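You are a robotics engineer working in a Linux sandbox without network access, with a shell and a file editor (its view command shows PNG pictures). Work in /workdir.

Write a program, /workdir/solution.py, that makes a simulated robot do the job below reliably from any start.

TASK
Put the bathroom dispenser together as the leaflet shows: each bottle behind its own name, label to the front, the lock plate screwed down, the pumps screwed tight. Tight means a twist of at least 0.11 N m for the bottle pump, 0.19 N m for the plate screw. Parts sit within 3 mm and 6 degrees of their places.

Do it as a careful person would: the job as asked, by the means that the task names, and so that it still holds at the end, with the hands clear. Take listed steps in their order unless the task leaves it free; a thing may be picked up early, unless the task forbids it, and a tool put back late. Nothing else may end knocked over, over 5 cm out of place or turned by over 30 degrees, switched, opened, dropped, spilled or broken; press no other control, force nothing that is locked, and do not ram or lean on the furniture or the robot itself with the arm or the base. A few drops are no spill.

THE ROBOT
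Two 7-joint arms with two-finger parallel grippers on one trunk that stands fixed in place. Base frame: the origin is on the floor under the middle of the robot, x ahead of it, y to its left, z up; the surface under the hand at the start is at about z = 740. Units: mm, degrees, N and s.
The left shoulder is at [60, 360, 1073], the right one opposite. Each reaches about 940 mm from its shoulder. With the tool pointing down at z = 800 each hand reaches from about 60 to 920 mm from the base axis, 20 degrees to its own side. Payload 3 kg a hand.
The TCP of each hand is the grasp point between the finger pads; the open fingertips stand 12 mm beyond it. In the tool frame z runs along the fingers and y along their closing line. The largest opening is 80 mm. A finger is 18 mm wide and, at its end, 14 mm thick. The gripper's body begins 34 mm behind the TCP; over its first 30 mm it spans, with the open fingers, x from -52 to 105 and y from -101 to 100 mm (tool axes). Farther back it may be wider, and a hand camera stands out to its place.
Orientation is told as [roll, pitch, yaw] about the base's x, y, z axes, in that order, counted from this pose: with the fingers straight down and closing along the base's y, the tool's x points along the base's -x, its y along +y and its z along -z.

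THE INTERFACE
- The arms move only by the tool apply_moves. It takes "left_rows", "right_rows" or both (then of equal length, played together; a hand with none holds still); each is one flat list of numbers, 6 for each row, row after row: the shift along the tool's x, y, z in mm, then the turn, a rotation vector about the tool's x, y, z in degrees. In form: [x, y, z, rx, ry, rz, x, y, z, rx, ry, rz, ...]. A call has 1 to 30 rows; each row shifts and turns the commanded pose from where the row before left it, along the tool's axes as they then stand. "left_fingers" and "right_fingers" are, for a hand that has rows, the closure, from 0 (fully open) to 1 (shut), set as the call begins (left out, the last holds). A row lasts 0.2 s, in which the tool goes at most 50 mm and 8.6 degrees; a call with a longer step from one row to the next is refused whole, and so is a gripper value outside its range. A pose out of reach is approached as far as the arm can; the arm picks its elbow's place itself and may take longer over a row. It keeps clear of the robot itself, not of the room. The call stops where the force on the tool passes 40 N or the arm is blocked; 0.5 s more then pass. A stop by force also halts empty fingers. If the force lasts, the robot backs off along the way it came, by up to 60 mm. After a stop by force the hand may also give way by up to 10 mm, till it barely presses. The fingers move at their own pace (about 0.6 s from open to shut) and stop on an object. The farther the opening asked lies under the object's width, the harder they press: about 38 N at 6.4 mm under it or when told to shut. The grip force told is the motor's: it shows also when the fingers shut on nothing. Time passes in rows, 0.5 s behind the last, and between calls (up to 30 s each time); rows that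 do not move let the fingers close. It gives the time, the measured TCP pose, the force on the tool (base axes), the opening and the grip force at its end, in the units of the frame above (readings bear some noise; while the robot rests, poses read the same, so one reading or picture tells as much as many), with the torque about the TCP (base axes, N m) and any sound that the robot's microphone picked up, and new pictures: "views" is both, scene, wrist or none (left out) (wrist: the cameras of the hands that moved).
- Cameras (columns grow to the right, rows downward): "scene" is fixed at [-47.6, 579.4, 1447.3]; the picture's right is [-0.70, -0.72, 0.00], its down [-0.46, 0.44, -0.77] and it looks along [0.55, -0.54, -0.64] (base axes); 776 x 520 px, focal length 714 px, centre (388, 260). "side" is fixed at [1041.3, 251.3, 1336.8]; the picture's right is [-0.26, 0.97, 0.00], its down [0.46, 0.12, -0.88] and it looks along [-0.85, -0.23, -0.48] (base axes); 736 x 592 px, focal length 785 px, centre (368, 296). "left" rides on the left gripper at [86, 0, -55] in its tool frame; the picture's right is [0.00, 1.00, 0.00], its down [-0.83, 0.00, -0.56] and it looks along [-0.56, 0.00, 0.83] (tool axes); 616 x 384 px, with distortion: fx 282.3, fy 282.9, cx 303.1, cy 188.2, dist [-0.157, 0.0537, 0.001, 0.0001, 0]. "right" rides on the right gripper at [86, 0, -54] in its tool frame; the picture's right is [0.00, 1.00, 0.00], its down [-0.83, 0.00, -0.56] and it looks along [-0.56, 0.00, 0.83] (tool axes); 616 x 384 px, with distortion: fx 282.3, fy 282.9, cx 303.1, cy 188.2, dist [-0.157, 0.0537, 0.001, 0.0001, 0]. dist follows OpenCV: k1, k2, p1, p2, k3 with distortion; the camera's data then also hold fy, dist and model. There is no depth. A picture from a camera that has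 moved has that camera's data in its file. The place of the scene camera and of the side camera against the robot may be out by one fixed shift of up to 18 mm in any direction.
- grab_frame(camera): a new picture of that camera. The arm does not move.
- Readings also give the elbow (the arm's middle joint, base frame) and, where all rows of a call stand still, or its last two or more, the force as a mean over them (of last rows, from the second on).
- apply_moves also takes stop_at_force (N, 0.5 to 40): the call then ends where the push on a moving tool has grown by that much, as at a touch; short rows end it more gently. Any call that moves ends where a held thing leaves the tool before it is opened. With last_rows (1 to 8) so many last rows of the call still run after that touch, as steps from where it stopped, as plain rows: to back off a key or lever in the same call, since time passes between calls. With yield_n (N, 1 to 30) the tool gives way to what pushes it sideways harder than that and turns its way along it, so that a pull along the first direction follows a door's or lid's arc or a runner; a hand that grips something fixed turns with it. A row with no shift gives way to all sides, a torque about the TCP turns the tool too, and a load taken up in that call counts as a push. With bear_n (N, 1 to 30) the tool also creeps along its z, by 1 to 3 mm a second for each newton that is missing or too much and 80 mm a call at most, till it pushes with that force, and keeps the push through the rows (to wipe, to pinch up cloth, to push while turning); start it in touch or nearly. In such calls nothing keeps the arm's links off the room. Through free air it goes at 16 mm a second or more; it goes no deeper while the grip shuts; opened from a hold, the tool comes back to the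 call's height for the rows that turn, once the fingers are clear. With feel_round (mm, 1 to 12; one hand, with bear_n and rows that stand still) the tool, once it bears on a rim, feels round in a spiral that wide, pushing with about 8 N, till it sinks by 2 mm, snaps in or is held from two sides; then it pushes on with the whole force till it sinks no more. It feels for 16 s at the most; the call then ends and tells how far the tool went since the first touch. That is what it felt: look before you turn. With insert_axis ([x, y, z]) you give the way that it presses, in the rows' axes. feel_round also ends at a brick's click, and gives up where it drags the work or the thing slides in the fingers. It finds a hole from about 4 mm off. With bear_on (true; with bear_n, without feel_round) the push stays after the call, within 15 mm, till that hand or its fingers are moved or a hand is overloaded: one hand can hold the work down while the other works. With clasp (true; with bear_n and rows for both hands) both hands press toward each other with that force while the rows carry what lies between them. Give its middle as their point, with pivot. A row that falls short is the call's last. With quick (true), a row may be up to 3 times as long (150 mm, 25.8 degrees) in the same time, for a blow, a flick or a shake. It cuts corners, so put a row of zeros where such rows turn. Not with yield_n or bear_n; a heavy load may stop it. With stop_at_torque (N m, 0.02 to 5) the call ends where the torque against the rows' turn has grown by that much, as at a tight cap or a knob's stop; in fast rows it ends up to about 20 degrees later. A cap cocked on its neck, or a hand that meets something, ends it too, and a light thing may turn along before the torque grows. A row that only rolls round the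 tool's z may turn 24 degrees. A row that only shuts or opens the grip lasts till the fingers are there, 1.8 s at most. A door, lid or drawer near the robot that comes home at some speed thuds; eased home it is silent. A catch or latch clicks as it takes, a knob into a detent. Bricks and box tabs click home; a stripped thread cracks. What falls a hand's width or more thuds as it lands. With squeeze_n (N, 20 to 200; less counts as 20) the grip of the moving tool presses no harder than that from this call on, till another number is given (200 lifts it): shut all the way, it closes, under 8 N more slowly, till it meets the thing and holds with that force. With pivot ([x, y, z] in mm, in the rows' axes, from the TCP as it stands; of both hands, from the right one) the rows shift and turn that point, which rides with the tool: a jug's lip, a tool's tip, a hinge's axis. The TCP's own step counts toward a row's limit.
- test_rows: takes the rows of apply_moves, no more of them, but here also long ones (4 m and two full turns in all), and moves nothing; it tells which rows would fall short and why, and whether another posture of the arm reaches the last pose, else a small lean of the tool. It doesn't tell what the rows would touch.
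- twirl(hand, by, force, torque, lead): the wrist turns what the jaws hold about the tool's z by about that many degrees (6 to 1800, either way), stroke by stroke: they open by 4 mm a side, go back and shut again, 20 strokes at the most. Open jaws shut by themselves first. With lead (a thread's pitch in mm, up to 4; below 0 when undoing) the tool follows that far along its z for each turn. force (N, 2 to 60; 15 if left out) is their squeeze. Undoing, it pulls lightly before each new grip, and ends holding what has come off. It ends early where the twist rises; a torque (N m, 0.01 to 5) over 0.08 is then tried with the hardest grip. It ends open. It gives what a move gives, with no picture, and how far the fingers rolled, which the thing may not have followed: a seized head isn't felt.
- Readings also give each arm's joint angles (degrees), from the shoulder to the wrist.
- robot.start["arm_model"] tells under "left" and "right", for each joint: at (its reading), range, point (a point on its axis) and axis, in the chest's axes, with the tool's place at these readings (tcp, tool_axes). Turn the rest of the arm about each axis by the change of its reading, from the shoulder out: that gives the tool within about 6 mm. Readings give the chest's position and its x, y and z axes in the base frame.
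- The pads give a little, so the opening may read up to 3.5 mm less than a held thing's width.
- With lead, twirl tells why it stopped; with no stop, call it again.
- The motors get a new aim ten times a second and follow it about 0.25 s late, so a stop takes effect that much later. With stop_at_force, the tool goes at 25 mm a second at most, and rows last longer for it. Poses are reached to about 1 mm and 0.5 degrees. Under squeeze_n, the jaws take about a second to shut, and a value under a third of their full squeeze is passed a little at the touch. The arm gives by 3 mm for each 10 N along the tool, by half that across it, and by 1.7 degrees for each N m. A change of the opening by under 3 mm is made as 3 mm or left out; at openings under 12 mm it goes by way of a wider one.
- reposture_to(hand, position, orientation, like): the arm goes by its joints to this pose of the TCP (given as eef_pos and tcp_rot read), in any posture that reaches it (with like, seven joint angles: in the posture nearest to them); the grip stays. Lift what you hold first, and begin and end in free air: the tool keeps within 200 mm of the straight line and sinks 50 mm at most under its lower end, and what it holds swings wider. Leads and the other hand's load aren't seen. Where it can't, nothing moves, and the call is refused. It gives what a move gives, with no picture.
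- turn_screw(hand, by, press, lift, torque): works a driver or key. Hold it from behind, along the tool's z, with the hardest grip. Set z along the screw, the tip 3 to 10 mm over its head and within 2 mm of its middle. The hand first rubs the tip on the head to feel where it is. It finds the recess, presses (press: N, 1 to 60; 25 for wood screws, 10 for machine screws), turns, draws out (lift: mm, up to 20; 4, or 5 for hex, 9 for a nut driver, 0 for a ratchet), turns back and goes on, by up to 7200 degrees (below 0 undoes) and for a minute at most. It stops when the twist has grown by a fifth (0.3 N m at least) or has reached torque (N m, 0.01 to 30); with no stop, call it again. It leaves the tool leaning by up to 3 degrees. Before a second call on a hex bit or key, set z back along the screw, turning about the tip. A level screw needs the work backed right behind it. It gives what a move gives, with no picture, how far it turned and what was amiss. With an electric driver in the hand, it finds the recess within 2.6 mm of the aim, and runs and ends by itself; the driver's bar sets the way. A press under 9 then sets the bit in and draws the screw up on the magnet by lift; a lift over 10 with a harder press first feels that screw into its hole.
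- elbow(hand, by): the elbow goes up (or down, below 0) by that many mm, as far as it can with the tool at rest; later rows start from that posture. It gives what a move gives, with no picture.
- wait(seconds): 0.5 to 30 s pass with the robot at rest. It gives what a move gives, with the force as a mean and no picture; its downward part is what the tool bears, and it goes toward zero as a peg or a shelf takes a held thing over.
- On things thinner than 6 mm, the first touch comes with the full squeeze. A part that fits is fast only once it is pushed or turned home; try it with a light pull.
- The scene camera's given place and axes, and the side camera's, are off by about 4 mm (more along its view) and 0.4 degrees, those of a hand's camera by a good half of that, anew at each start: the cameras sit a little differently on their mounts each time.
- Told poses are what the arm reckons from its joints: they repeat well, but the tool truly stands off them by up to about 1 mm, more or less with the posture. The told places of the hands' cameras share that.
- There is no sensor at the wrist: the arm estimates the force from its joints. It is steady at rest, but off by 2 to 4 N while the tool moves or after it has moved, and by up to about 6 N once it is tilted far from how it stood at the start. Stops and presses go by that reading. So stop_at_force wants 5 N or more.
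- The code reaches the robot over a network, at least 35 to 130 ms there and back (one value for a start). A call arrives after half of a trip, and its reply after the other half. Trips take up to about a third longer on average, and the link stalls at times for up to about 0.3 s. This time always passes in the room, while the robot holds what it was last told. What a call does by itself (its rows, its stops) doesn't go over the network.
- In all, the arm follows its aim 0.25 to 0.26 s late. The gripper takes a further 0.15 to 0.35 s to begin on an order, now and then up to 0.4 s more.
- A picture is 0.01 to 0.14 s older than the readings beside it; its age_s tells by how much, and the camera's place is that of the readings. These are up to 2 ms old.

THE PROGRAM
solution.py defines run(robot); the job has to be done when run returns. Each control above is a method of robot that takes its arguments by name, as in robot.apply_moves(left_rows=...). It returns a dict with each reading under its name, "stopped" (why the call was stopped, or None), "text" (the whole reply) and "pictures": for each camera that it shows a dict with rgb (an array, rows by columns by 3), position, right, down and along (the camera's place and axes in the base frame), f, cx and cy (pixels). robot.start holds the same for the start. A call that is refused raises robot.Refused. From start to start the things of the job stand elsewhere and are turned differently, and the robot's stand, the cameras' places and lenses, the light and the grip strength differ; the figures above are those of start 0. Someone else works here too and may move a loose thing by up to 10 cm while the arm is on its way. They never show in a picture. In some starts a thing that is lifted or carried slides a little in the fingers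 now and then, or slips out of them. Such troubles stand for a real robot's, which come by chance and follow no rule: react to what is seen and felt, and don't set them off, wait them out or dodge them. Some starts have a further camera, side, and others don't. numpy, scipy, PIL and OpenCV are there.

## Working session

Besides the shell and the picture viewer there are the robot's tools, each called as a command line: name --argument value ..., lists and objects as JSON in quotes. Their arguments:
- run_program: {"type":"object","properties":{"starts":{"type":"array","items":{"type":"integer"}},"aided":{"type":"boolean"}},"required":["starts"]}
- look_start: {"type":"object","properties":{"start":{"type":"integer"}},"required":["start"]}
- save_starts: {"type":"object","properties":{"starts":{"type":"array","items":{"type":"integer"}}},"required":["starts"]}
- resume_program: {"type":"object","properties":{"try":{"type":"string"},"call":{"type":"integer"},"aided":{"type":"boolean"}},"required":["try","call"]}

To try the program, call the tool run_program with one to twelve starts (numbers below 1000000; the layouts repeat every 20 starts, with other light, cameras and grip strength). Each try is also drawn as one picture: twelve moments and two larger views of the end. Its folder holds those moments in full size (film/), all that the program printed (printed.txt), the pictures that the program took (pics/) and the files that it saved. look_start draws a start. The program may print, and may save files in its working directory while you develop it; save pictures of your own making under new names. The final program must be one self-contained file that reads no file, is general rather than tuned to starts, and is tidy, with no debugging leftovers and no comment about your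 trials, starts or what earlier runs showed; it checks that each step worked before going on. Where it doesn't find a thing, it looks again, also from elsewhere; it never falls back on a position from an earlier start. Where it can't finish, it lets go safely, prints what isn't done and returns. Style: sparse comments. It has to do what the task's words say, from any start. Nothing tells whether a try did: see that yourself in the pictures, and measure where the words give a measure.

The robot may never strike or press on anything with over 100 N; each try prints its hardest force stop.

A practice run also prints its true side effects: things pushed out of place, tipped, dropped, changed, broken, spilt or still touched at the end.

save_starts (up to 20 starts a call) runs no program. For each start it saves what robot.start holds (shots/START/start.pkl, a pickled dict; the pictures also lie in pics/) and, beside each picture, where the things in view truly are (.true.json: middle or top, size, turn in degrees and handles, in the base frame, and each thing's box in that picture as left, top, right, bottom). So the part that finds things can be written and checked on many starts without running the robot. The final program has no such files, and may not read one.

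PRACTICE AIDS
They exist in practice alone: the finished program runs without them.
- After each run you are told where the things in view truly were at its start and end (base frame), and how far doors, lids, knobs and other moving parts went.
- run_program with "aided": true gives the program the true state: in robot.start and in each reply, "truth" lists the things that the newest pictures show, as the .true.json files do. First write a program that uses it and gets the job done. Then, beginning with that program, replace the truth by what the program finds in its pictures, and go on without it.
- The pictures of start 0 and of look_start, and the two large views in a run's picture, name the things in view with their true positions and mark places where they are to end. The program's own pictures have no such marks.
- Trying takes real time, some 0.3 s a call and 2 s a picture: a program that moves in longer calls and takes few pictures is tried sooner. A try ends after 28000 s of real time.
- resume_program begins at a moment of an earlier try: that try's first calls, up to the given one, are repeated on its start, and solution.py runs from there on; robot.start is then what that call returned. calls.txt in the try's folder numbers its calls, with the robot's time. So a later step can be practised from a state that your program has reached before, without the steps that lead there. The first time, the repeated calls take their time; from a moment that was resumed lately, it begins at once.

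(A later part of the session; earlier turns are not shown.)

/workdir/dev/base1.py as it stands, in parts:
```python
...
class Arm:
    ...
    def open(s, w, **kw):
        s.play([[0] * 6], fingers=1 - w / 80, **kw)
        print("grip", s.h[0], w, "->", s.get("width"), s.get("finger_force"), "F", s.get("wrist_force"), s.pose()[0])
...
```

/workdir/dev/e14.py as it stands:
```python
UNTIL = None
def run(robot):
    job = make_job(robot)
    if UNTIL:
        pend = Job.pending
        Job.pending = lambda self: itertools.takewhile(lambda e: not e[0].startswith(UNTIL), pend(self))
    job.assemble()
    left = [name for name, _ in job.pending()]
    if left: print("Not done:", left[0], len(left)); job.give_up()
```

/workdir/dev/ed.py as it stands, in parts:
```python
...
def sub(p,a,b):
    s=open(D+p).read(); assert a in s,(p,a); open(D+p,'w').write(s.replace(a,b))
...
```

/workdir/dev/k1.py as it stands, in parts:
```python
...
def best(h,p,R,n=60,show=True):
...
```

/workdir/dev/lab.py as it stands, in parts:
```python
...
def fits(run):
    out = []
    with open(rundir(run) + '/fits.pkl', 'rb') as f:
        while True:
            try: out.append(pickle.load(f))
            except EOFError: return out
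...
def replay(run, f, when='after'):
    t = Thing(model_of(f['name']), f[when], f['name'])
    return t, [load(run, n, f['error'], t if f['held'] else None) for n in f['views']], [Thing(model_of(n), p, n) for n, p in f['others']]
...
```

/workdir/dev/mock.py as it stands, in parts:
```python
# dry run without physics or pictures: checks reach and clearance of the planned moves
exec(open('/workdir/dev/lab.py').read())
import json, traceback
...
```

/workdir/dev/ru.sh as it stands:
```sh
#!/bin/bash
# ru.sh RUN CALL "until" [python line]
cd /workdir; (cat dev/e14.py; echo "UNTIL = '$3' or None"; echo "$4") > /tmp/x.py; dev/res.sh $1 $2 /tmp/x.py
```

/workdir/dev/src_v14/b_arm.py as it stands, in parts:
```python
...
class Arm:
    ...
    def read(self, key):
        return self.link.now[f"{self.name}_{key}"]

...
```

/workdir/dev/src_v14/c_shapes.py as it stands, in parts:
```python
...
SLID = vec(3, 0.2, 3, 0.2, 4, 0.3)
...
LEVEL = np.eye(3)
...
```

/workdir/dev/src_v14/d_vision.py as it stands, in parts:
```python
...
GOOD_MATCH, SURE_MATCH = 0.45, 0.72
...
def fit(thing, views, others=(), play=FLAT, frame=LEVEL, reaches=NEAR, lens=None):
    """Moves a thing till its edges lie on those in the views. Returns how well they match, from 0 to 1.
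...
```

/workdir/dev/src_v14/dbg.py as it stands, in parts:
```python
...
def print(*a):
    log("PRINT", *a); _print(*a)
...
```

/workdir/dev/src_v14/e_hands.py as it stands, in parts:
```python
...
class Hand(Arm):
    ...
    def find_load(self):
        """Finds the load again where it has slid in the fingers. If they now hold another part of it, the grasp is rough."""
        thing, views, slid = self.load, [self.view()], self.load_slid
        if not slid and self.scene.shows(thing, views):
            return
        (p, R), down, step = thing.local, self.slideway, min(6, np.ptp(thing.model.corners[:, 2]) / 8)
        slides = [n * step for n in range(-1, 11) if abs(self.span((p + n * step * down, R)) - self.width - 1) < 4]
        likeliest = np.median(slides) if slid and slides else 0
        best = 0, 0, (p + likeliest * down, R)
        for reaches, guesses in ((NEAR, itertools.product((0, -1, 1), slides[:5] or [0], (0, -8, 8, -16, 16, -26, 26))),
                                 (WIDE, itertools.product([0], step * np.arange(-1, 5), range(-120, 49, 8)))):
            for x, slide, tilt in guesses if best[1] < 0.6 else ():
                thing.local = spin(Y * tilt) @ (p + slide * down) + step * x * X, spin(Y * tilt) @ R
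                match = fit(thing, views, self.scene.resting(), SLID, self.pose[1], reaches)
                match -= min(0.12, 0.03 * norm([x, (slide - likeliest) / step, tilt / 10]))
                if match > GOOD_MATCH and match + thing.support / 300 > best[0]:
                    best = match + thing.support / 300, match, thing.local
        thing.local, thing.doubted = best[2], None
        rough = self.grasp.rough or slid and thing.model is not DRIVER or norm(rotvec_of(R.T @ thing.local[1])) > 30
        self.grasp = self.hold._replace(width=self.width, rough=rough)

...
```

```bash
cd /workdir; SC=1 python dev/show.py 056_start99 86 87 > /dev/null; cp viz/m1.png viz/m2.png; SC=1 python dev/show.py 067_start99 88 89 91 97; python - <<'E'
import cv2,numpy as np
a=cv2.imread('/workdir/viz/m2.png');b=cv2.imread('/workdir/viz/m1.png');cv2.imwrite('/workdir/viz/m1.png',np.vstack([a,b]))
E
X="settle" W=190 dev/lg.sh 056_start99 850 882; sed -n '/^def fit(/,/^def fit_area/p' dev/src/d_vision.py; grep -n "^FIRM\|^SLID\|^FLAT\|^ASKEW\|^IN_OTHER\|^NEAR\|^WIDE\|^ROUND" dev/src/*.py
```

```text
 850 >> stopped in row 26 (right hand): the torque grew by the amount asked
 851 @ nudge 0.27
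 852 @ nudge 0.34
 852 @ drive r True idle -0.06 | err 0.9 -0.0 -1.5 tyaw -67 tilt 0
 856 ===== put the screwdriver back call 565
 856 # return_driver call 565
 856 # hand_over screwdriver call 565
 860 PRINT Could not put the screwdriver back: the screwdriver slipped in the fingers.
 866 is_caught -> False r [482.7 30.2 878.5] [54.7, -0.1, 0.0] F [-2.1, -1.4, -0.5] Tz -0.35 w 19.6
 869 # find_load call 573
 870 view 86 right [ 482.8 30.2 1052.2] [54.7, -0.1, 0.0]
 870 fit screwdrive m0.22 v86 [ 484.7 14.7 1009.3] yaw 89.9 tilt 125.2 d [ 2.1 2.2 -1.4] 0.2 HELD | err 1.9 -12.0 -51.6 tyaw -180 tilt 33
 870 fit screwdrive m0.36 v86 [ 474.8 8.7 1013.4] yaw 59.9 tilt 121.4 d [-6.1 -3.1 2.1] 0.9 HELD | err 35.5 -26.0 -41.8 tyaw -180 tilt 33
 881 view 87 left [ 560.7 -122.8 931.1] [0.0, -14.1, -29.8]
 881 fit holder m0.96 v87 [ 611.9 -150.3 749.5] yaw -0.5 tilt 0.0 d [-1.3 0.1 0. ] 0.5 | err -0.1 0.7 1.5 tyaw -1 tilt 0
 881 ===== put the screwdriver back call 577
 881 # return_driver call 577
 881 # hand_over screwdriver call 577
def fit(thing, views, others=(), play=FLAT, frame=LEVEL, reaches=NEAR, lens=None):
    """Moves a thing till its edges lie on those in the views. Returns how well they match, from 0 to 1.

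    `play` is how far it may shift and turn along the frame's axes. With `lens`, that one's mount is corrected too.
    """
    p, R = thing.pose
    spread = np.concatenate([play, [2, 2, 4, 0.3, 0.3, 0.3] if lens else []])
    free = np.flatnonzero(spread)
    x = np.concatenate([np.zeros(6), lens.error if lens else []])

    def misses(x):
        thing.pose = p + frame @ x[:3], spin(frame @ x[3:6]) @ R
        if lens:
            lens.error = x[6:].copy()
        return np.concatenate([((view.project(carry(owner.pose, points)) - edges) * outward).sum(1)
                               for owner, view, points, outward, edges in pairs])

    for reach in reaches:
        seen = [(thing, view, *outline(thing, view, others)) for view in views]
        count = sum(len(entry[2]) for entry in seen)
        if lens:
            seen += [(view.hand, view, *seams(view)) for view in views]
        pairs, weights = [], []
        for owner, view, points, outward, tones in seen:
            world = carry(owner.pose, points)
            near = 170 / np.linalg.norm(world - view.eye[0], axis=1, keepdims=True)
            pixels, zoom = view.project(world), np.clip(near, 1, 3 if owner is thing else 1)
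            offset, strength = nearest_edges(view, pixels, outward * zoom, tones, reach)
            pairs.append((owner, view, points, outward / zoom, pixels + offset[:, None] * outward * zoom))
            weights.append(ramp(strength, 0.02, 0.10))
        weights, miss = np.concatenate(weights), misses(x)
        J = np.column_stack([(misses(x + 0.01 * np.eye(len(x))[k]) - miss) / 0.01 for k in free])
        step, stiffness = np.zeros(len(free)), spread[free] ** -2.0
        for _ in range(6):
            w = weights / (1 + ((miss + J @ step) / (0.3 * reach)) ** 2)
            step = -np.linalg.solve(J.T * w @ J + np.diag(stiffness), J.T * w @ miss + stiffness * x[free])
        x[free] += step
        good = weights * (np.abs(misses(x)) < 1.2)
    colours = [share for colour, weight, points in thing.model.spots if weight > 0 and (colour != "wood" or thing.model is BOARD)
               for share in share_of(colour, carry(thing.pose, points), views, others, thing)]
    thing.support = good[:count].sum()
    thing.match = thing.support / max(count, 10) * ramp((sum(colours) + 0.3) / (len(colours) + 1), 0.08, 0.3)
    return thing.match


class Patch:
    """A part of a picture at two pixels to the mm, as a map of what stands out from its ground."""

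    def __init__(self, view, centre, half, others):
        self.view, self.scale = view, 2 * norm(centre - view.eye[0]) / view.lens.focal[0]
        self.corner = view.project(centre) - half / self.scale
        rows, columns = np.indices((2 * half + 1,) * 2)
        pixels = self.corner + np.stack([columns, rows], -1) / self.scale
        logs = np.log(sample(view.rgb, pixels))
        plates = [other for other in others if other.model is PLATE and other.contains([centre - Z * 7], -6)]
        if plates:
            top = np.zeros(rows.shape, np.uint8)
            cv2.fillConvexPoly(top, np.int32(self.project(carry(plates[0].pose, rectangle(21, 133, PLATE_THICKNESS)))), 1)
            bright = cv2.morphologyEx(np.where(top, logs[..., 1], -9), cv2.MORPH_CLOSE, np.ones((25, 25)))
            found = top * ramp(bright - logs[..., 1], 0.15, 0.6)
        else:
            paler, finer = self.relief(logs[..., 2] - logs[..., 0], 51), self.relief(logs[..., 1], 21)
            found = np.minimum(1, ramp(paler, 0.02, 0.25) + ramp(np.abs(finer), 0.03, 0.4))
        found *= sample(view.open_area(others, "wood", centre[2]), pixels) * view.framed(pixels)
        grain = 0.1 * ((rows + columns) % 2)  # keeps faint marks from correlating well
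        self.map = np.float32(found + grain)

    @staticmethod
    def relief(image, size):
        coded = np.uint8(np.clip(128 + 100 * (image - np.median(image)), 0, 255))
        return (np.float32(coded) - cv2.medianBlur(coded, size)) / 100

    def project(self, points):
        return (self.view.project(points) - self.corner) * self.scale

    def likeness(self, thing, places, half=28):
        """How well the thing's shape fits with its middle at each place."""
        shape = np.zeros((2 * half + 1,) * 2, np.uint8)
        for solid in thing.model.solids:
            corners = self.project(carry(thing.pose, solid.corners)) - self.project(thing.middle) + half
            cv2.fillConvexPoly(shape, cv2.convexHull(np.int32(16 * corners)), 255, cv2.LINE_8, 4)
        scores = cv2.matchTemplate(self.map, cv2.GaussianBlur(np.float32(shape), (0, 0), 1), cv2.TM_CCOEFF_NORMED)
        return sample(scores, self.project(places) - half)


def fit_area(thing, views, others):
dev/src/c_shapes.py:50:FLAT = vec(20, 20, 0, 0, 0, 20)
dev/src/c_shapes.py:51:ROUND = vec(20, 20, 0, 0, 0, 0)
dev/src/c_shapes.py:52:ASKEW = vec(20, 20, 8, 8, 8, 20)
dev/src/c_shapes.py:53:FIRM = vec(0.7, 0.2, 0.3, 0.1, 0.3, 0.3)
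dev/src/c_shapes.py:54:SLID = vec(3, 0.2, 3, 0.2, 4, 0.3)
dev/src/c_shapes.py:55:IN_OTHER_HAND = vec(4, 3, 4, 0.5, 4, 0.5)
dev/src/d_vision.py:11:NEAR, WIDE = (6, 4, 3, 2, 2), (12, 9, 6, 4, 3, 2, 2)
```

View /workdir/viz/m1.png

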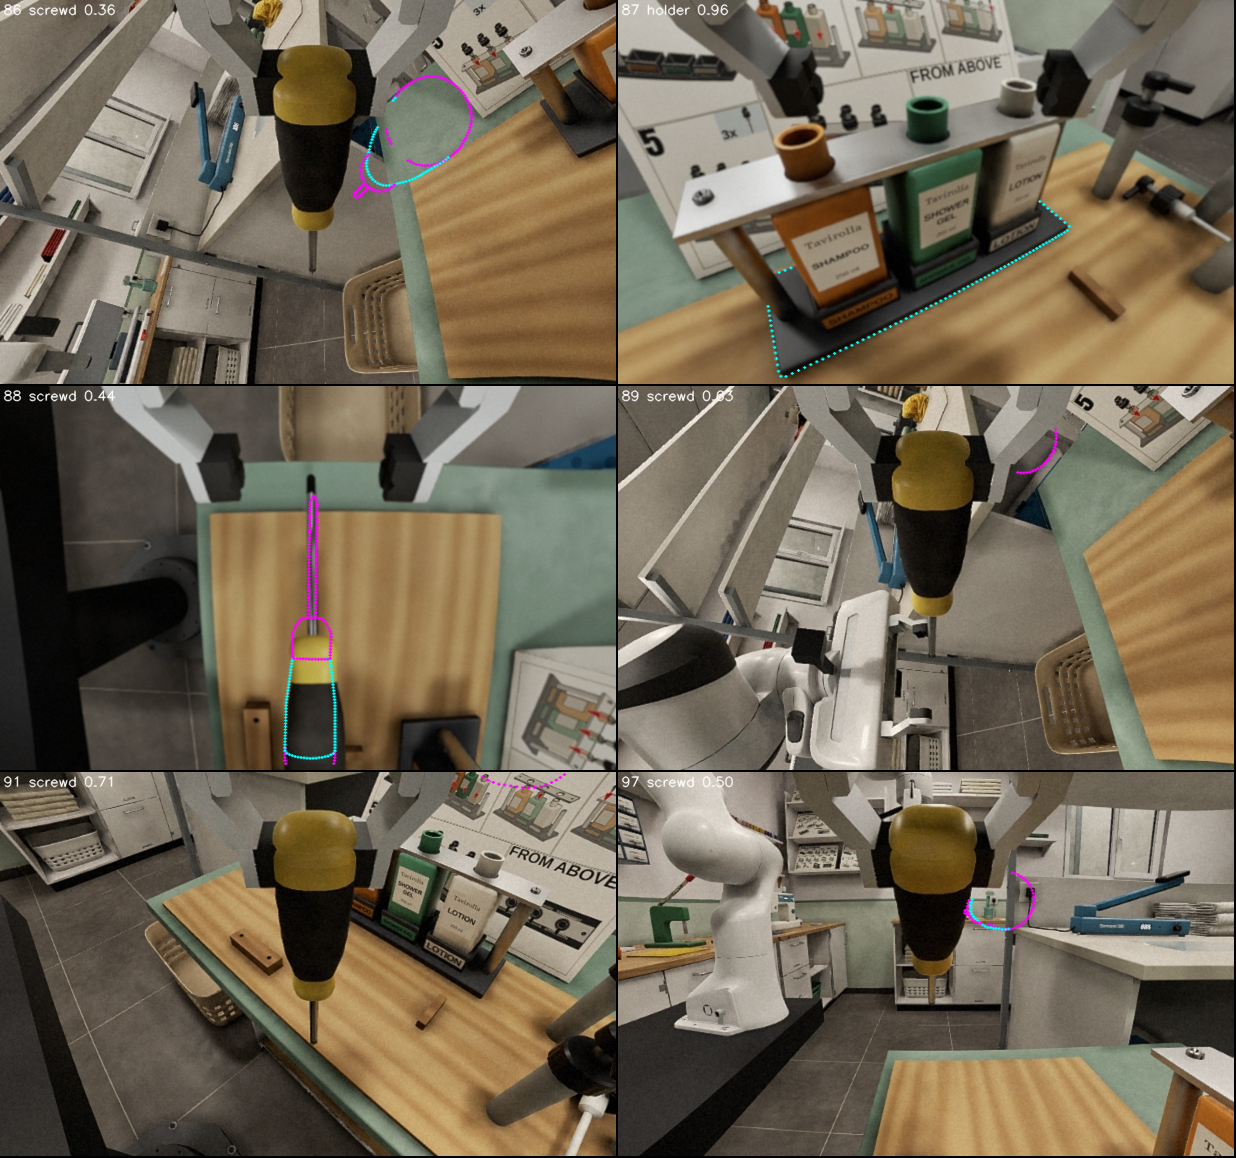

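```bash
cd /workdir; cat > /tmp/t.py <<'E'
exec(open('/workdir/dev/lab.py').read())
import re
for run,ns in (('067_start99',(89,91,93,97)),):
    for n in ns:
        f=max([f for f in fits(run) if f['views']==[n] and f['held']],key=lambda f:f['match'])
        t,views,others=replay(run,f); fit(t,views,others,SLID*0.01,LEVEL,(2,)); print(run,n,f['name'],round(float(f['match']),2),round(float(t.support)))
# true in-hand fits
import collections
S=collections.defaultdict(list)
for run in ('059_start94','066_start90','056_start99','056_start95','056_start93'):
    try: F=fits(run)
    except Exception as e: print(run,e); continue
    by=collections.defaultdict(list)
    for f in F:
        if f['held']: by[f['views'][0],f['name']].append(f)
    for (n,name),fs in by.items():
        f=max(fs,key=lambda f:f['match'])
        if len(S[name.split()[-1]])>14 and len(fs)<8: continue
        t,views,others=replay(run,f); fit(t,views,others,SLID*0.01,LEVEL,(2,)); S[name.split()[-1]].append('%s%.2f/%d'%('*'*(len(fs)>=8),f['match'],t.support))
for k,v in S.items(): print(k,' '.join(v))
E
python /tmp/t.py
```

```text
067_start99 89 screwdriver 0.63 15
067_start99 91 screwdriver 0.71 8
067_start99 93 screwdriver 0.57 42
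067_start99 97 screwdriver 0.5 32
bottle 0.06/37 0.72/104 0.98/119 0.97/115 0.94/105 0.96/97 1.00/123 0.98/117 0.92/110 0.95/109 0.78/101 0.94/96 1.00/130 1.00/129 0.95/116
plate 0.96/271 0.99/280 0.99/281 0.77/226 0.91/268 0.97/288 0.95/281 0.96/285 0.79/224 0.96/271 0.98/274 0.96/272
screwdriver 0.86/74 0.69/111 0.80/172 0.79/162 0.36/61 0.38/95 0.24/33 0.39/86 0.24/29 0.39/87 0.27/34 0.42/97 0.17/38 0.84/73 0.79/113
pump 0.57/87 0.57/85 0.77/114 0.80/119 0.86/137 0.81/127 0.72/111 0.71/107 0.78/120 0.77/112 0.87/118 0.89/128 0.64/99 0.67/100 0.56/83
```

```bash
cd /workdir; python - <<'E'
exec(open('/workdir/dev/ed.py').read())
sub('e_hands.py', "if match > GOOD_MATCH and match + thing.support / 300 > best[0]:", "if match > GOOD_MATCH and thing.support > 55 and match + thing.support / 300 > best[0]:")
E
dev/ru.sh 056_start99 565 "put a pump"
```

```text
2924 solution.py
```

resume_program --try "056_start99" --call 565 --aided true

```text
start 99: the program ran to its end; ended at 940 s after 36 calls; force stops 0; side effects: none; picture: runs/068_start99/film.png
truly, at the start (base frame, mm): shampoo dispenser bottle middle [453.0, 150.0, 817.0], turned -90.0 degrees; shower gel dispenser bottle middle [598.0, 140.0, 817.0], turned -90.0 degrees; lotion dispenser bottle middle [529.0, 67.0, 817.0], turned -135.0 degrees; lock plate middle [508.0, -150.0, 764.0], turned -90.0 degrees; bottle pump middle [451.0, -355.0, 823.0], turned -90.0 degrees; bottle pump middle [500.0, -403.0, 764.0], turned 84.0 degrees; bottle pump middle [581.0, -375.0, 823.0], turned -90.0 degrees; plate screw middle [428.0, -5.0, 762.0], turned -90.0 degrees; plate screw middle [428.0, -65.0, 762.0], turned -90.0 degrees; cross screwdriver middle [428.0, -210.0, 765.0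], turned -90.0 degrees; dispenser job board middle [528.0, -150.0, 800.0], turned -90.0 degrees; dispenser holder middle [613.0, -150.0, 811.0], turned -90.0 degrees
truly, at the end (base frame, mm): shampoo dispenser bottle middle [613.0, -80.0, 829.0], turned -90.0 degrees; shower gel dispenser bottle middle [612.0, -150.0, 829.0], turned -90.0 degrees; lotion dispenser bottle middle [611.0, -221.0, 829.0], turned -91.0 degrees; lock plate middle [612.0, -151.0, 875.0], turned -91.0 degrees; bottle pump middle [451.0, -355.0, 823.0], turned -90.0 degrees; bottle pump middle [500.0, -403.0, 764.0], turned 84.0 degrees; bottle pump middle [581.0, -375.0, 823.0], turned -90.0 degrees; plate screw middle [613.0, -29.0, 873.0], turned 112.0 degrees; cross screwdriver middle [429.0, -209.0, 765.0], turned -90.0 degrees; dispenser job board middle [528.0, -150.0, 800.0], turned -90.0 degrees; dispenser holder middle [612.0, -151.0, 811.0], turned -91.0 degrees; dispenser leaflet middle [793.0, -160.0, 873.0], turned -90.0 degrees
Could not put the screwdriver back: the screwdriver slipped in the fingers.
```

```bash
cd /workdir; dev/mk.sh dev/src/dbg.py dev/e14.py
```

```text
2921 solution.py
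```

run_program --starts '[100,101,102,103,104,105,106,107,108,109]' --aided true

```text
start 100: the program ran to its end; ended at 2560 s after 1295 calls; force stops 0; side effects: none; picture: runs/069_start100/film.png
truly, at the start (base frame, mm): shampoo dispenser bottle middle [353.0, 350.0, 817.0], turned -90.0 degrees; shower gel dispenser bottle middle [498.0, 340.0, 817.0], turned -90.0 degrees; lotion dispenser bottle middle [431.0, 248.0, 817.0], turned 115.0 degrees; lock plate middle [408.0, 50.0, 764.0], turned -90.0 degrees; bottle pump middle [351.0, -155.0, 823.0], turned -90.0 degrees; bottle pump middle [391.0, -190.0, 764.0], turned 63.0 degrees; bottle pump middle [501.0, -144.0, 765.0], turned -65.0 degrees; plate screw middle [328.0, 195.0, 762.0], turned -90.0 degrees; plate screw middle [328.0, 135.0, 762.0], turned -90.0 degrees; dispenser leaflet middle [690.0, 59.0, 873.0], turned -90.0 degrees; dispenser holder middle [513.0, 50.0, 811.0], turned -90.0 degrees; dispenser job board middle [428.0, 50.0, 800.0], turned -90.0 degrees
truly, at the end (base frame, mm): shampoo dispenser bottle middle [515.0, 119.0, 830.0], turned -90.0 degrees; shower gel dispenser bottle middle [513.0, 49.0, 829.0], turned -90.0 degrees; lotion dispenser bottle middle [512.0, -20.0, 830.0], turned -90.0 degrees; lock plate middle [514.0, 48.0, 876.0], turned -94.0 degrees; bottle pump middle [351.0, -155.0, 823.0], turned -90.0 degrees; bottle pump middle [390.0, -193.0, 764.0], turned 68.0 degrees; bottle pump middle [501.0, -144.0, 765.0], turned -63.0 degrees; plate screw middle [522.0, 169.0, 875.0], turned -94.0 degrees; plate screw middle [505.0, -75.0, 874.0], turned -65.0 degrees
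Could not tighten the right screw: the screw does not get tight.
Could not tighten the right screw: the screw does not get tight.
Could not tighten the right screw: the right arm was stopped: stopped in row 10 (right hand): the held thing left the tool; the commanded pose is now the measured one.
Could not tighten the right screw: the screwdriver's bit does not show where it should.
Could not tighten the right screw: the screwdriver's bit does not show where it should.
Could not tighten the right screw: the screwdriver's bit does not show where it should.
Could not take stock: the screwdriver was not gripped well.
Could not tighten the right screw: the screwdriver's bit does not show where it should.
Could not tighten the right screw: the screwdriver's bit does not show where it should.
Could not tighten the right screw: the left arm was stopped: stopped in row 10 (left hand): the held thing left the tool; the commanded pose is now the measured one.
Could not tighten the right screw: the screw does not get tight.
Could not tighten the right screw: the screw does not get tight.
Could not tighten the right screw: the screw does not get tight.
Could not tighten the right screw: the screw does not get tight.
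Could not tighten the right screw: the screw does not get tight.
Not done: tighten the right screw 10

start 101: the program ran to its end; ended at 2164 s after 1226 calls; force stops 1, the hardest at 40 N; side effects: none; picture: runs/069_start101/film.png
truly, at the start (base frame, mm): shampoo dispenser bottle middle [353.0, 200.0, 817.0], turned -90.0 degrees; shower gel dispenser bottle middle [498.0, 190.0, 817.0], turned -90.0 degrees; lotion dispenser bottle middle [431.0, 123.0, 817.0], turned 102.0 degrees; lock plate middle [408.0, -100.0, 764.0], turned -90.0 degrees; bottle pump middle [351.0, -305.0, 823.0], turned -90.0 degrees; bottle pump middle [391.0, -395.0, 823.0], turned -90.0 degrees; bottle pump middle [481.0, -325.0, 823.0], turned -90.0 degrees; plate screw middle [328.0, 45.0, 762.0], turned -90.0 degrees; plate screw middle [328.0, -15.0, 762.0], turned -90.0 degrees; dispenser holder middle [513.0, -100.0, 811.0], turned -90.0 degrees; dispenser leaflet middle [685.0, -100.0, 873.0], turned -90.0 degrees; dispenser job board middle [428.0, -100.0, 800.0], turned -90.0 degrees; cross screwdriver middle [328.0, -160.0, 765.0], turned -90.0 degrees
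truly, at the end (base frame, mm): shampoo dispenser bottle middle [514.0, -30.0, 829.0], turned -92.0 degrees; shower gel dispenser bottle middle [513.0, -100.0, 829.0], turned -92.0 degrees; lotion dispenser bottle middle [512.0, -170.0, 829.0], turned -92.0 degrees; lock plate middle [513.0, -99.0, 875.0], turned -91.0 degrees; bottle pump middle [506.0, -100.0, 860.0], turned -92.0 degrees; bottle pump middle [507.0, -30.0, 860.0], turned -91.0 degrees; bottle pump middle [505.0, -170.0, 860.0], turned -91.0 degrees; plate screw middle [515.0, 22.0, 873.0], turned 115.0 degrees; plate screw middle [511.0, -222.0, 873.0], turned 67.0 degrees; dispenser leaflet middle [685.0, -100.0, 873.0], turned -90.0 degrees; dispenser holder middle [513.0, -100.0, 811.0], turned -91.0 degrees; dispenser job board middle [428.0, -100.0, 800.0], turned -90.0 degrees; cross screwdriver middle [329.0, -161.0, 765.0], turned -90.0 degrees
Could not seat the shower gel bottle: the left arm was stopped: stopped in row 23 (left hand): the held thing left the tool; the commanded pose is now the measured one.
Could not lay the lock plate: the lock plate does not come to rest in its place.
Could not tighten the right screw: the right arm was stopped: stopped in row 30 (right hand): the held thing left the tool; the commanded pose is now the measured one.
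Could not tighten the right screw: the right arm was stopped: stopped in row 3 (right hand): the held thing left the tool; the commanded pose is now the measured one.
Could not tighten the right screw: the right arm was stopped: stopped in row 28 (right hand): the held thing left the tool; the commanded pose is now the measured one.
Could not tighten the right screw: the right arm was stopped: stopped in row 13 (right hand): the held thing left the tool; the commanded pose is now the measured one.
Could not tighten the right screw: the right arm was stopped: stopped in row 5 (right hand): the held thing left the tool; the commanded pose is now the measured one.

start 102: the program ran to its end; ended at 1712 s after 993 calls; force stops 0; side effects: none; picture: runs/069_start102/film.png
truly, at the start (base frame, mm): shampoo dispenser bottle middle [303.0, 200.0, 817.0], turned -90.0 degrees; shower gel dispenser bottle middle [434.0, 210.0, 817.0], turned 135.0 degrees; lotion dispenser bottle middle [355.0, 97.0, 817.0], turned -70.0 degrees; lock plate middle [358.0, -100.0, 764.0], turned -90.0 degrees; bottle pump middle [301.0, -305.0, 823.0], turned -90.0 degrees; bottle pump middle [341.0, -395.0, 823.0], turned -90.0 degrees; bottle pump middle [431.0, -325.0, 823.0], turned -90.0 degrees; plate screw middle [278.0, 45.0, 762.0], turned -90.0 degrees; plate screw middle [278.0, -15.0, 762.0], turned -90.0 degrees; dispenser holder middle [463.0, -100.0, 811.0], turned -90.0 degrees; dispenser job board middle [378.0, -100.0, 800.0], turned -90.0 degrees; dispenser leaflet middle [635.0, -100.0, 873.0], turned -90.0 degrees; cross screwdriver middle [278.0, -160.0, 765.0], turned -90.0 degrees
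truly, at the end (base frame, mm): shampoo dispenser bottle middle [460.0, -32.0, 829.0], turned -91.0 degrees; shower gel dispenser bottle middle [460.0, -102.0, 829.0], turned -91.0 degrees; lotion dispenser bottle middle [461.0, -172.0, 829.0], turned -91.0 degrees; lock plate middle [460.0, -101.0, 875.0], turned -90.0 degrees; bottle pump middle [454.0, -102.0, 860.0], turned -88.0 degrees; bottle pump middle [453.0, -31.0, 860.0], turned -92.0 degrees; bottle pump middle [454.0, -172.0, 860.0], turned -90.0 degrees; plate screw middle [460.0, 20.0, 873.0], turned 137.0 degrees; plate screw middle [461.0, -224.0, 873.0], turned 168.0 degrees; dispenser leaflet middle [635.0, -100.0, 873.0], turned -90.0 degrees; dispenser holder middle [460.0, -102.0, 811.0], turned -90.0 degrees; dispenser job board middle [378.0, -100.0, 800.0], turned -90.0 degrees; cross screwdriver middle [274.0, -160.0, 765.0], turned -93.0 degrees
Could not seat the shower gel bottle: the left arm was stopped: stopped in row 12 (left hand): the held thing left the tool; the commanded pose is now the measured one.
Could not put the screwdriver back: the right arm was stopped: stopped in row 23 (right hand): the held thing left the tool; the commanded pose is now the measured one.

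start 103: the program ran to its end; ended at 1695 s after 1003 calls; force stops 0; side effects: none; picture: runs/069_start103/film.png
truly, at the start (base frame, mm): shampoo dispenser bottle middle [294.0, 212.0, 817.0], turned -7.0 degrees; shower gel dispenser bottle middle [454.0, 183.0, 817.0], turned -35.0 degrees; lotion dispenser bottle middle [368.0, 155.0, 817.0], turned -90.0 degrees; lock plate middle [358.0, -50.0, 764.0], turned -90.0 degrees; bottle pump middle [301.0, -255.0, 823.0], turned -90.0 degrees; bottle pump middle [341.0, -345.0, 823.0], turned -90.0 degrees; bottle pump middle [431.0, -275.0, 823.0], turned -90.0 degrees; plate screw middle [278.0, 95.0, 762.0], turned -90.0 degrees; plate screw middle [278.0, 35.0, 762.0], turned -90.0 degrees; dispenser leaflet middle [640.0, -47.0, 873.0], turned -90.0 degrees; dispenser holder middle [463.0, -50.0, 811.0], turned -90.0 degrees; dispenser job board middle [378.0, -50.0, 800.0], turned -90.0 degrees; cross screwdriver middle [278.0, -110.0, 765.0], turned -90.0 degrees
truly, at the end (base frame, mm): shampoo dispenser bottle middle [463.0, 19.0, 829.0], turned -92.0 degrees; shower gel dispenser bottle middle [462.0, -51.0, 829.0], turned -91.0 degrees; lotion dispenser bottle middle [462.0, -121.0, 829.0], turned -91.0 degrees; lock plate middle [462.0, -51.0, 875.0], turned -91.0 degrees; bottle pump middle [456.0, -50.0, 860.0], turned -92.0 degrees; bottle pump middle [456.0, 20.0, 860.0], turned -91.0 degrees; bottle pump middle [455.0, -121.0, 860.0], turned -91.0 degrees; plate screw middle [463.0, 71.0, 873.0], turned 100.0 degrees; plate screw middle [462.0, -173.0, 873.0], turned 102.0 degrees; dispenser leaflet middle [640.0, -47.0, 873.0], turned -90.0 degrees;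 dispenser holder middle [462.0, -51.0, 811.0], turned -90.0 degrees; dispenser job board middle [378.0, -50.0, 800.0], turned -90.0 degrees; cross screwdriver middle [275.0, -112.0, 765.0], turned -90.0 degrees
Could not seat the lotion bottle: the right arm was stopped: stopped in row 4 (right hand): the held thing left the tool; the commanded pose is now the measured one.
Could not seat the lotion bottle: the right arm was stopped: stopped in row 4 (right hand): the held thing left the tool; the commanded pose is now the measured one.
Could not tighten the right screw: the left arm was stopped: stopped in row 4 (left hand): the held thing left the tool; the commanded pose is now the measured one.

start 104: the program ran to its end; ended at 1761 s after 983 calls; force stops 0; side effects: none; picture: runs/069_start104/film.png
truly, at the start (base frame, mm): shampoo dispenser bottle middle [303.0, 300.0, 817.0], turned -90.0 degrees; shower gel dispenser bottle middle [455.0, 308.0, 817.0], turned -112.0 degrees; lotion dispenser bottle middle [356.0, 224.0, 817.0], turned 163.0 degrees; lock plate middle [358.0, 0.0, 764.0], turned -90.0 degrees; bottle pump middle [301.0, -205.0, 823.0], turned -90.0 degrees; bottle pump middle [345.0, -266.0, 764.0], turned -79.0 degrees; bottle pump middle [431.0, -225.0, 823.0], turned -90.0 degrees; plate screw middle [263.0, 207.0, 753.0], turned 87.0 degrees; plate screw middle [278.0, 85.0, 762.0], turned -90.0 degrees; dispenser leaflet middle [640.0, -24.0, 873.0], turned -91.0 degrees; dispenser holder middle [463.0, 0.0, 811.0], turned -90.0 degrees; dispenser job board middle [378.0, 0.0, 800.0], turned -90.0 degrees; cross screwdriver middle [278.0, -60.0, 765.0], turned -90.0 degrees
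truly, at the end (base frame, mm): shampoo dispenser bottle middle [464.0, 70.0, 829.0], turned -91.0 degrees; shower gel dispenser bottle middle [463.0, 0.0, 829.0], turned -91.0 degrees; lotion dispenser bottle middle [463.0, -70.0, 829.0], turned -91.0 degrees; lock plate middle [464.0, 0.0, 875.0], turned -91.0 degrees; bottle pump middle [457.0, 0.0, 860.0], turned -90.0 degrees; bottle pump middle [457.0, 70.0, 860.0], turned -89.0 degrees; bottle pump middle [456.0, -69.0, 860.0], turned -91.0 degrees; plate screw middle [464.0, 122.0, 873.0], turned 35.0 degrees; plate screw middle [463.0, -122.0, 873.0], turned 124.0 degrees; dispenser leaflet middle [640.0, -24.0, 873.0], turned -91.0 degrees; dispenser holder middle [463.0, 0.0, 811.0], turned -90.0 degrees; dispenser job board middle [378.0, 0.0, 800.0], turned -90.0 degrees; cross screwdriver middle [278.0, -59.0, 765.0], turned -90.0 degrees
Could not put in the left screw: the right arm was stopped: out of reach.

start 105: the program ran to its end; ended at 1444 s after 890 calls; force stops 0; side effects: none; picture: runs/069_start105/film.png
truly, at the start (base frame, mm): shampoo dispenser bottle middle [386.0, 278.0, 817.0], turned -65.0 degrees; shower gel dispenser bottle middle [548.0, 290.0, 817.0], turned -90.0 degrees; lotion dispenser bottle middle [468.0, 205.0, 817.0], turned -90.0 degrees; lock plate middle [458.0, 0.0, 764.0], turned -90.0 degrees; bottle pump middle [401.0, -205.0, 823.0], turned -90.0 degrees; bottle pump middle [441.0, -295.0, 823.0], turned -90.0 degrees; bottle pump middle [531.0, -225.0, 823.0], turned -90.0 degrees; dispenser leaflet middle [738.0, 17.0, 873.0], turned -91.0 degrees; dispenser holder middle [563.0, 0.0, 811.0], turned -90.0 degrees;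 dispenser job board middle [478.0, 0.0, 800.0], turned -90.0 degrees
truly, at the end (base frame, mm): shampoo dispenser bottle middle [562.0, 70.0, 829.0], turned -91.0 degrees; shower gel dispenser bottle middle [562.0, 0.0, 829.0], turned -91.0 degrees; lotion dispenser bottle middle [562.0, -70.0, 829.0], turned -91.0 degrees; lock plate middle [563.0, 0.0, 875.0], turned -90.0 degrees; bottle pump middle [556.0, 0.0, 860.0], turned -90.0 degrees; bottle pump middle [556.0, 70.0, 860.0], turned -91.0 degrees; bottle pump middle [556.0, -70.0, 860.0], turned -90.0 degrees; plate screw middle [562.0, 122.0, 873.0], turned 90.0 degrees; plate screw middle [562.0, -122.0, 873.0], turned 100.0 degrees; dispenser leaflet middle [738.0, 17.0, 873.0], turned -91.0 degrees; dispenser holder middle [562.0, 0.0, 811.0], turned -90.0 degrees; dispenser job board middle [478.0, 0.0, 800.0], turned -90.0 degrees; cross screwdriver middle [378.0, -59.0, 765.0], turned -90.0 degrees

start 106: the program ran to its end; ended at 1698 s after 1014 calls; force stops 0; side effects: none; picture: runs/069_start106/film.png
truly, at the start (base frame, mm): shampoo dispenser bottle middle [403.0, 350.0, 817.0], turned -90.0 degrees; shower gel dispenser bottle middle [548.0, 340.0, 817.0], turned -90.0 degrees; lotion dispenser bottle middle [468.0, 255.0, 817.0], turned -90.0 degrees; lock plate middle [458.0, 50.0, 764.0], turned -90.0 degrees; bottle pump middle [401.0, -155.0, 823.0], turned -90.0 degrees; bottle pump middle [441.0, -245.0, 823.0], turned -90.0 degrees; bottle pump middle [531.0, -175.0, 823.0], turned -90.0 degrees; plate screw middle [378.0, 195.0, 762.0], turned -90.0 degrees; plate screw middle [378.0, 135.0, 762.0], turned -90.0 degrees; dispenser leaflet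 middle [732.0, 8.0, 873.0], turned -90.0 degrees; dispenser holder middle [563.0, 50.0, 811.0], turned -90.0 degrees; dispenser job board middle [478.0, 50.0, 800.0], turned -90.0 degrees; cross screwdriver middle [378.0, -10.0, 765.0], turned -90.0 degrees
truly, at the end (base frame, mm): shampoo dispenser bottle middle [562.0, 120.0, 829.0], turned -91.0 degrees; shower gel dispenser bottle middle [561.0, 50.0, 829.0], turned -91.0 degrees; lotion dispenser bottle middle [561.0, -20.0, 829.0], turned -91.0 degrees; lock plate middle [561.0, 49.0, 875.0], turned -91.0 degrees; bottle pump middle [555.0, 50.0, 860.0], turned -89.0 degrees; bottle pump middle [555.0, 121.0, 860.0], turned -93.0 degrees; bottle pump middle [554.0, -20.0, 860.0], turned -90.0 degrees; plate screw middle [562.0, 172.0, 873.0], turned 103.0 degrees; plate screw middle [561.0, -72.0, 873.0], turned 101.0 degrees; dispenser leaflet middle [732.0, 8.0, 873.0], turned -90.0 degrees; dispenser holder middle [561.0, 50.0, 811.0], turned -90.0 degrees; dispenser job board middle [478.0, 50.0, 800.0], turned -90.0 degrees; cross screwdriver middle [376.0, -11.0, 765.0], turned -91.0 degrees
Could not seat the shower gel bottle: the left arm was stopped: stopped in row 25 (left hand): the held thing left the tool; the commanded pose is now the measured one.
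Could not tighten the right screw: the left arm was stopped: stopped in row 12 (left hand): the held thing left the tool; the commanded pose is now the measured one.

start 107: the program ran to its end; ended at 1573 s after 932 calls; force stops 0; side effects: none; picture: runs/069_start107/film.png
truly, at the start (base frame, mm): shampoo dispenser bottle middle [353.0, 200.0, 817.0], turned -90.0 degrees; shower gel dispenser bottle middle [498.0, 190.0, 817.0], turned -90.0 degrees; lotion dispenser bottle middle [418.0, 105.0, 817.0], turned -90.0 degrees; lock plate middle [408.0, -100.0, 764.0], turned -90.0 degrees; bottle pump middle [351.0, -305.0, 823.0], turned -90.0 degrees; bottle pump middle [404.0, -345.0, 764.0], turned 59.0 degrees; bottle pump middle [481.0, -325.0, 823.0], turned -90.0 degrees; plate screw middle [328.0, 45.0, 762.0], turned -90.0 degrees; plate screw middle [328.0, -15.0, 762.0], turned -90.0 degrees; dispenser leaflet middle [684.0, -82.0, 873.0], turned -91.0 degrees; dispenser holder middle [513.0, -100.0, 811.0], turned -90.0 degrees; dispenser job board middle [428.0, -100.0, 800.0], turned -90.0 degrees; cross screwdriver middle [328.0, -160.0, 765.0], turned -90.0 degrees
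truly, at the end (base frame, mm): shampoo dispenser bottle middle [513.0, -30.0, 829.0], turned -91.0 degrees; shower gel dispenser bottle middle [513.0, -100.0, 829.0], turned -91.0 degrees; lotion dispenser bottle middle [514.0, -170.0, 829.0], turned -91.0 degrees; lock plate middle [514.0, -100.0, 875.0], turned -90.0 degrees; bottle pump middle [507.0, -100.0, 860.0], turned -87.0 degrees; bottle pump middle [506.0, -29.0, 860.0], turned -91.0 degrees; bottle pump middle [507.0, -170.0, 860.0], turned -89.0 degrees; plate screw middle [513.0, 22.0, 873.0], turned 121.0 degrees; plate screw middle [514.0, -222.0, 873.0], turned 47.0 degrees; dispenser leaflet middle [684.0, -82.0, 873.0], turned -91.0 degrees; dispenser holder middle [513.0, -100.0, 811.0], turned -90.0 degrees; dispenser job board middle [428.0, -100.0, 800.0], turned -90.0 degrees; cross screwdriver middle [328.0, -160.0, 765.0], turned -90.0 degrees

start 108: the program ran to its end; ended at 1620 s after 981 calls; force stops 0; side effects: none; picture: runs/069_start108/film.png
truly, at the start (base frame, mm): shampoo dispenser bottle middle [403.0, 250.0, 817.0], turned -90.0 degrees; shower gel dispenser bottle middle [548.0, 240.0, 817.0], turned -90.0 degrees; lotion dispenser bottle middle [468.0, 155.0, 817.0], turned -90.0 degrees; lock plate middle [458.0, -50.0, 764.0], turned -90.0 degrees; bottle pump middle [401.0, -255.0, 823.0], turned -90.0 degrees; bottle pump middle [458.0, -322.0, 764.0], turned -166.0 degrees; bottle pump middle [531.0, -275.0, 823.0], turned -90.0 degrees; plate screw middle [378.0, 95.0, 762.0], turned -90.0 degrees; plate screw middle [378.0, 35.0, 762.0], turned -90.0 degrees; dispenser holder middle [563.0, -50.0, 811.0], turned -90.0 degrees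; dispenser job board middle [478.0, -50.0, 800.0], turned -90.0 degrees; dispenser leaflet middle [735.0, -50.0, 873.0], turned -90.0 degrees; cross screwdriver middle [378.0, -110.0, 765.0], turned -90.0 degrees
truly, at the end (base frame, mm): shampoo dispenser bottle middle [562.0, 20.0, 829.0], turned -91.0 degrees; shower gel dispenser bottle middle [562.0, -50.0, 829.0], turned -90.0 degrees; lotion dispenser bottle middle [562.0, -120.0, 829.0], turned -90.0 degrees; lock plate middle [562.0, -50.0, 875.0], turned -90.0 degrees; bottle pump middle [555.0, -50.0, 860.0], turned -89.0 degrees; bottle pump middle [555.0, 20.0, 860.0], turned -89.0 degrees; bottle pump middle [555.0, -120.0, 860.0], turned -90.0 degrees; plate screw middle [562.0, 72.0, 873.0], turned 98.0 degrees; plate screw middle [562.0, -172.0, 873.0], turned 103.0 degrees; dispenser leaflet middle [735.0, -50.0, 873.0], turned -90.0 degrees; dispenser holder middle [562.0, -50.0, 811.0], turned -90.0 degrees; dispenser job board middle [478.0, -50.0, 800.0], turned -90.0 degrees; cross screwdriver middle [378.0, -109.0, 765.0], turned -89.0 degrees

start 109: the program ran to its end; ended at 1435 s after 869 calls; force stops 1, the hardest at 40 N; side effects: none; picture: runs/069_start109/film.png
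truly, at the start (base frame, mm): shampoo dispenser bottle middle [449.0, 175.0, 817.0], turned 82.0 degrees; shower gel dispenser bottle middle [598.0, 190.0, 817.0], turned -90.0 degrees; lotion dispenser bottle middle [518.0, 105.0, 817.0], turned -90.0 degrees; lock plate middle [508.0, -100.0, 764.0], turned -90.0 degrees; bottle pump middle [451.0, -305.0, 823.0], turned -90.0 degrees; bottle pump middle [491.0, -395.0, 823.0], turned -90.0 degrees; bottle pump middle [581.0, -325.0, 823.0], turned -90.0 degrees; plate screw middle [447.0, 88.0, 754.0], turned -56.0 degrees; plate screw middle [428.0, -15.0, 762.0], turned -90.0 degrees; dispenser holder middle [613.0, -100.0, 811.0], turned -90.0 degrees; cross screwdriver middle [428.0, -160.0, 765.0], turned -90.0 degrees; dispenser job board middle [528.0, -100.0, 800.0], turned -90.0 degrees; dispenser leaflet middle [785.0, -100.0, 873.0], turned -90.0 degrees
truly, at the end (base frame, mm): shampoo dispenser bottle middle [613.0, -31.0, 829.0], turned -92.0 degrees; shower gel dispenser bottle middle [612.0, -101.0, 829.0], turned -91.0 degrees; lotion dispenser bottle middle [612.0, -171.0, 829.0], turned -91.0 degrees; lock plate middle [612.0, -101.0, 875.0], turned -90.0 degrees; bottle pump middle [605.0, -101.0, 860.0], turned -91.0 degrees; bottle pump middle [606.0, -31.0, 860.0], turned -91.0 degrees; bottle pump middle [605.0, -171.0, 860.0], turned -91.0 degrees; plate screw middle [613.0, 21.0, 873.0], turned -11.0 degrees; plate screw middle [611.0, -223.0, 873.0], turned 82.0 degrees; dispenser leaflet middle [785.0, -100.0, 873.0], turned -90.0 degrees; dispenser holder middle [612.0, -101.0, 811.0], turned -90.0 degrees; dispenser job board middle [528.0, -100.0, 800.0], turned -90.0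 degrees; cross screwdriver middle [427.0, -159.0, 765.0], turned -90.0 degrees
```

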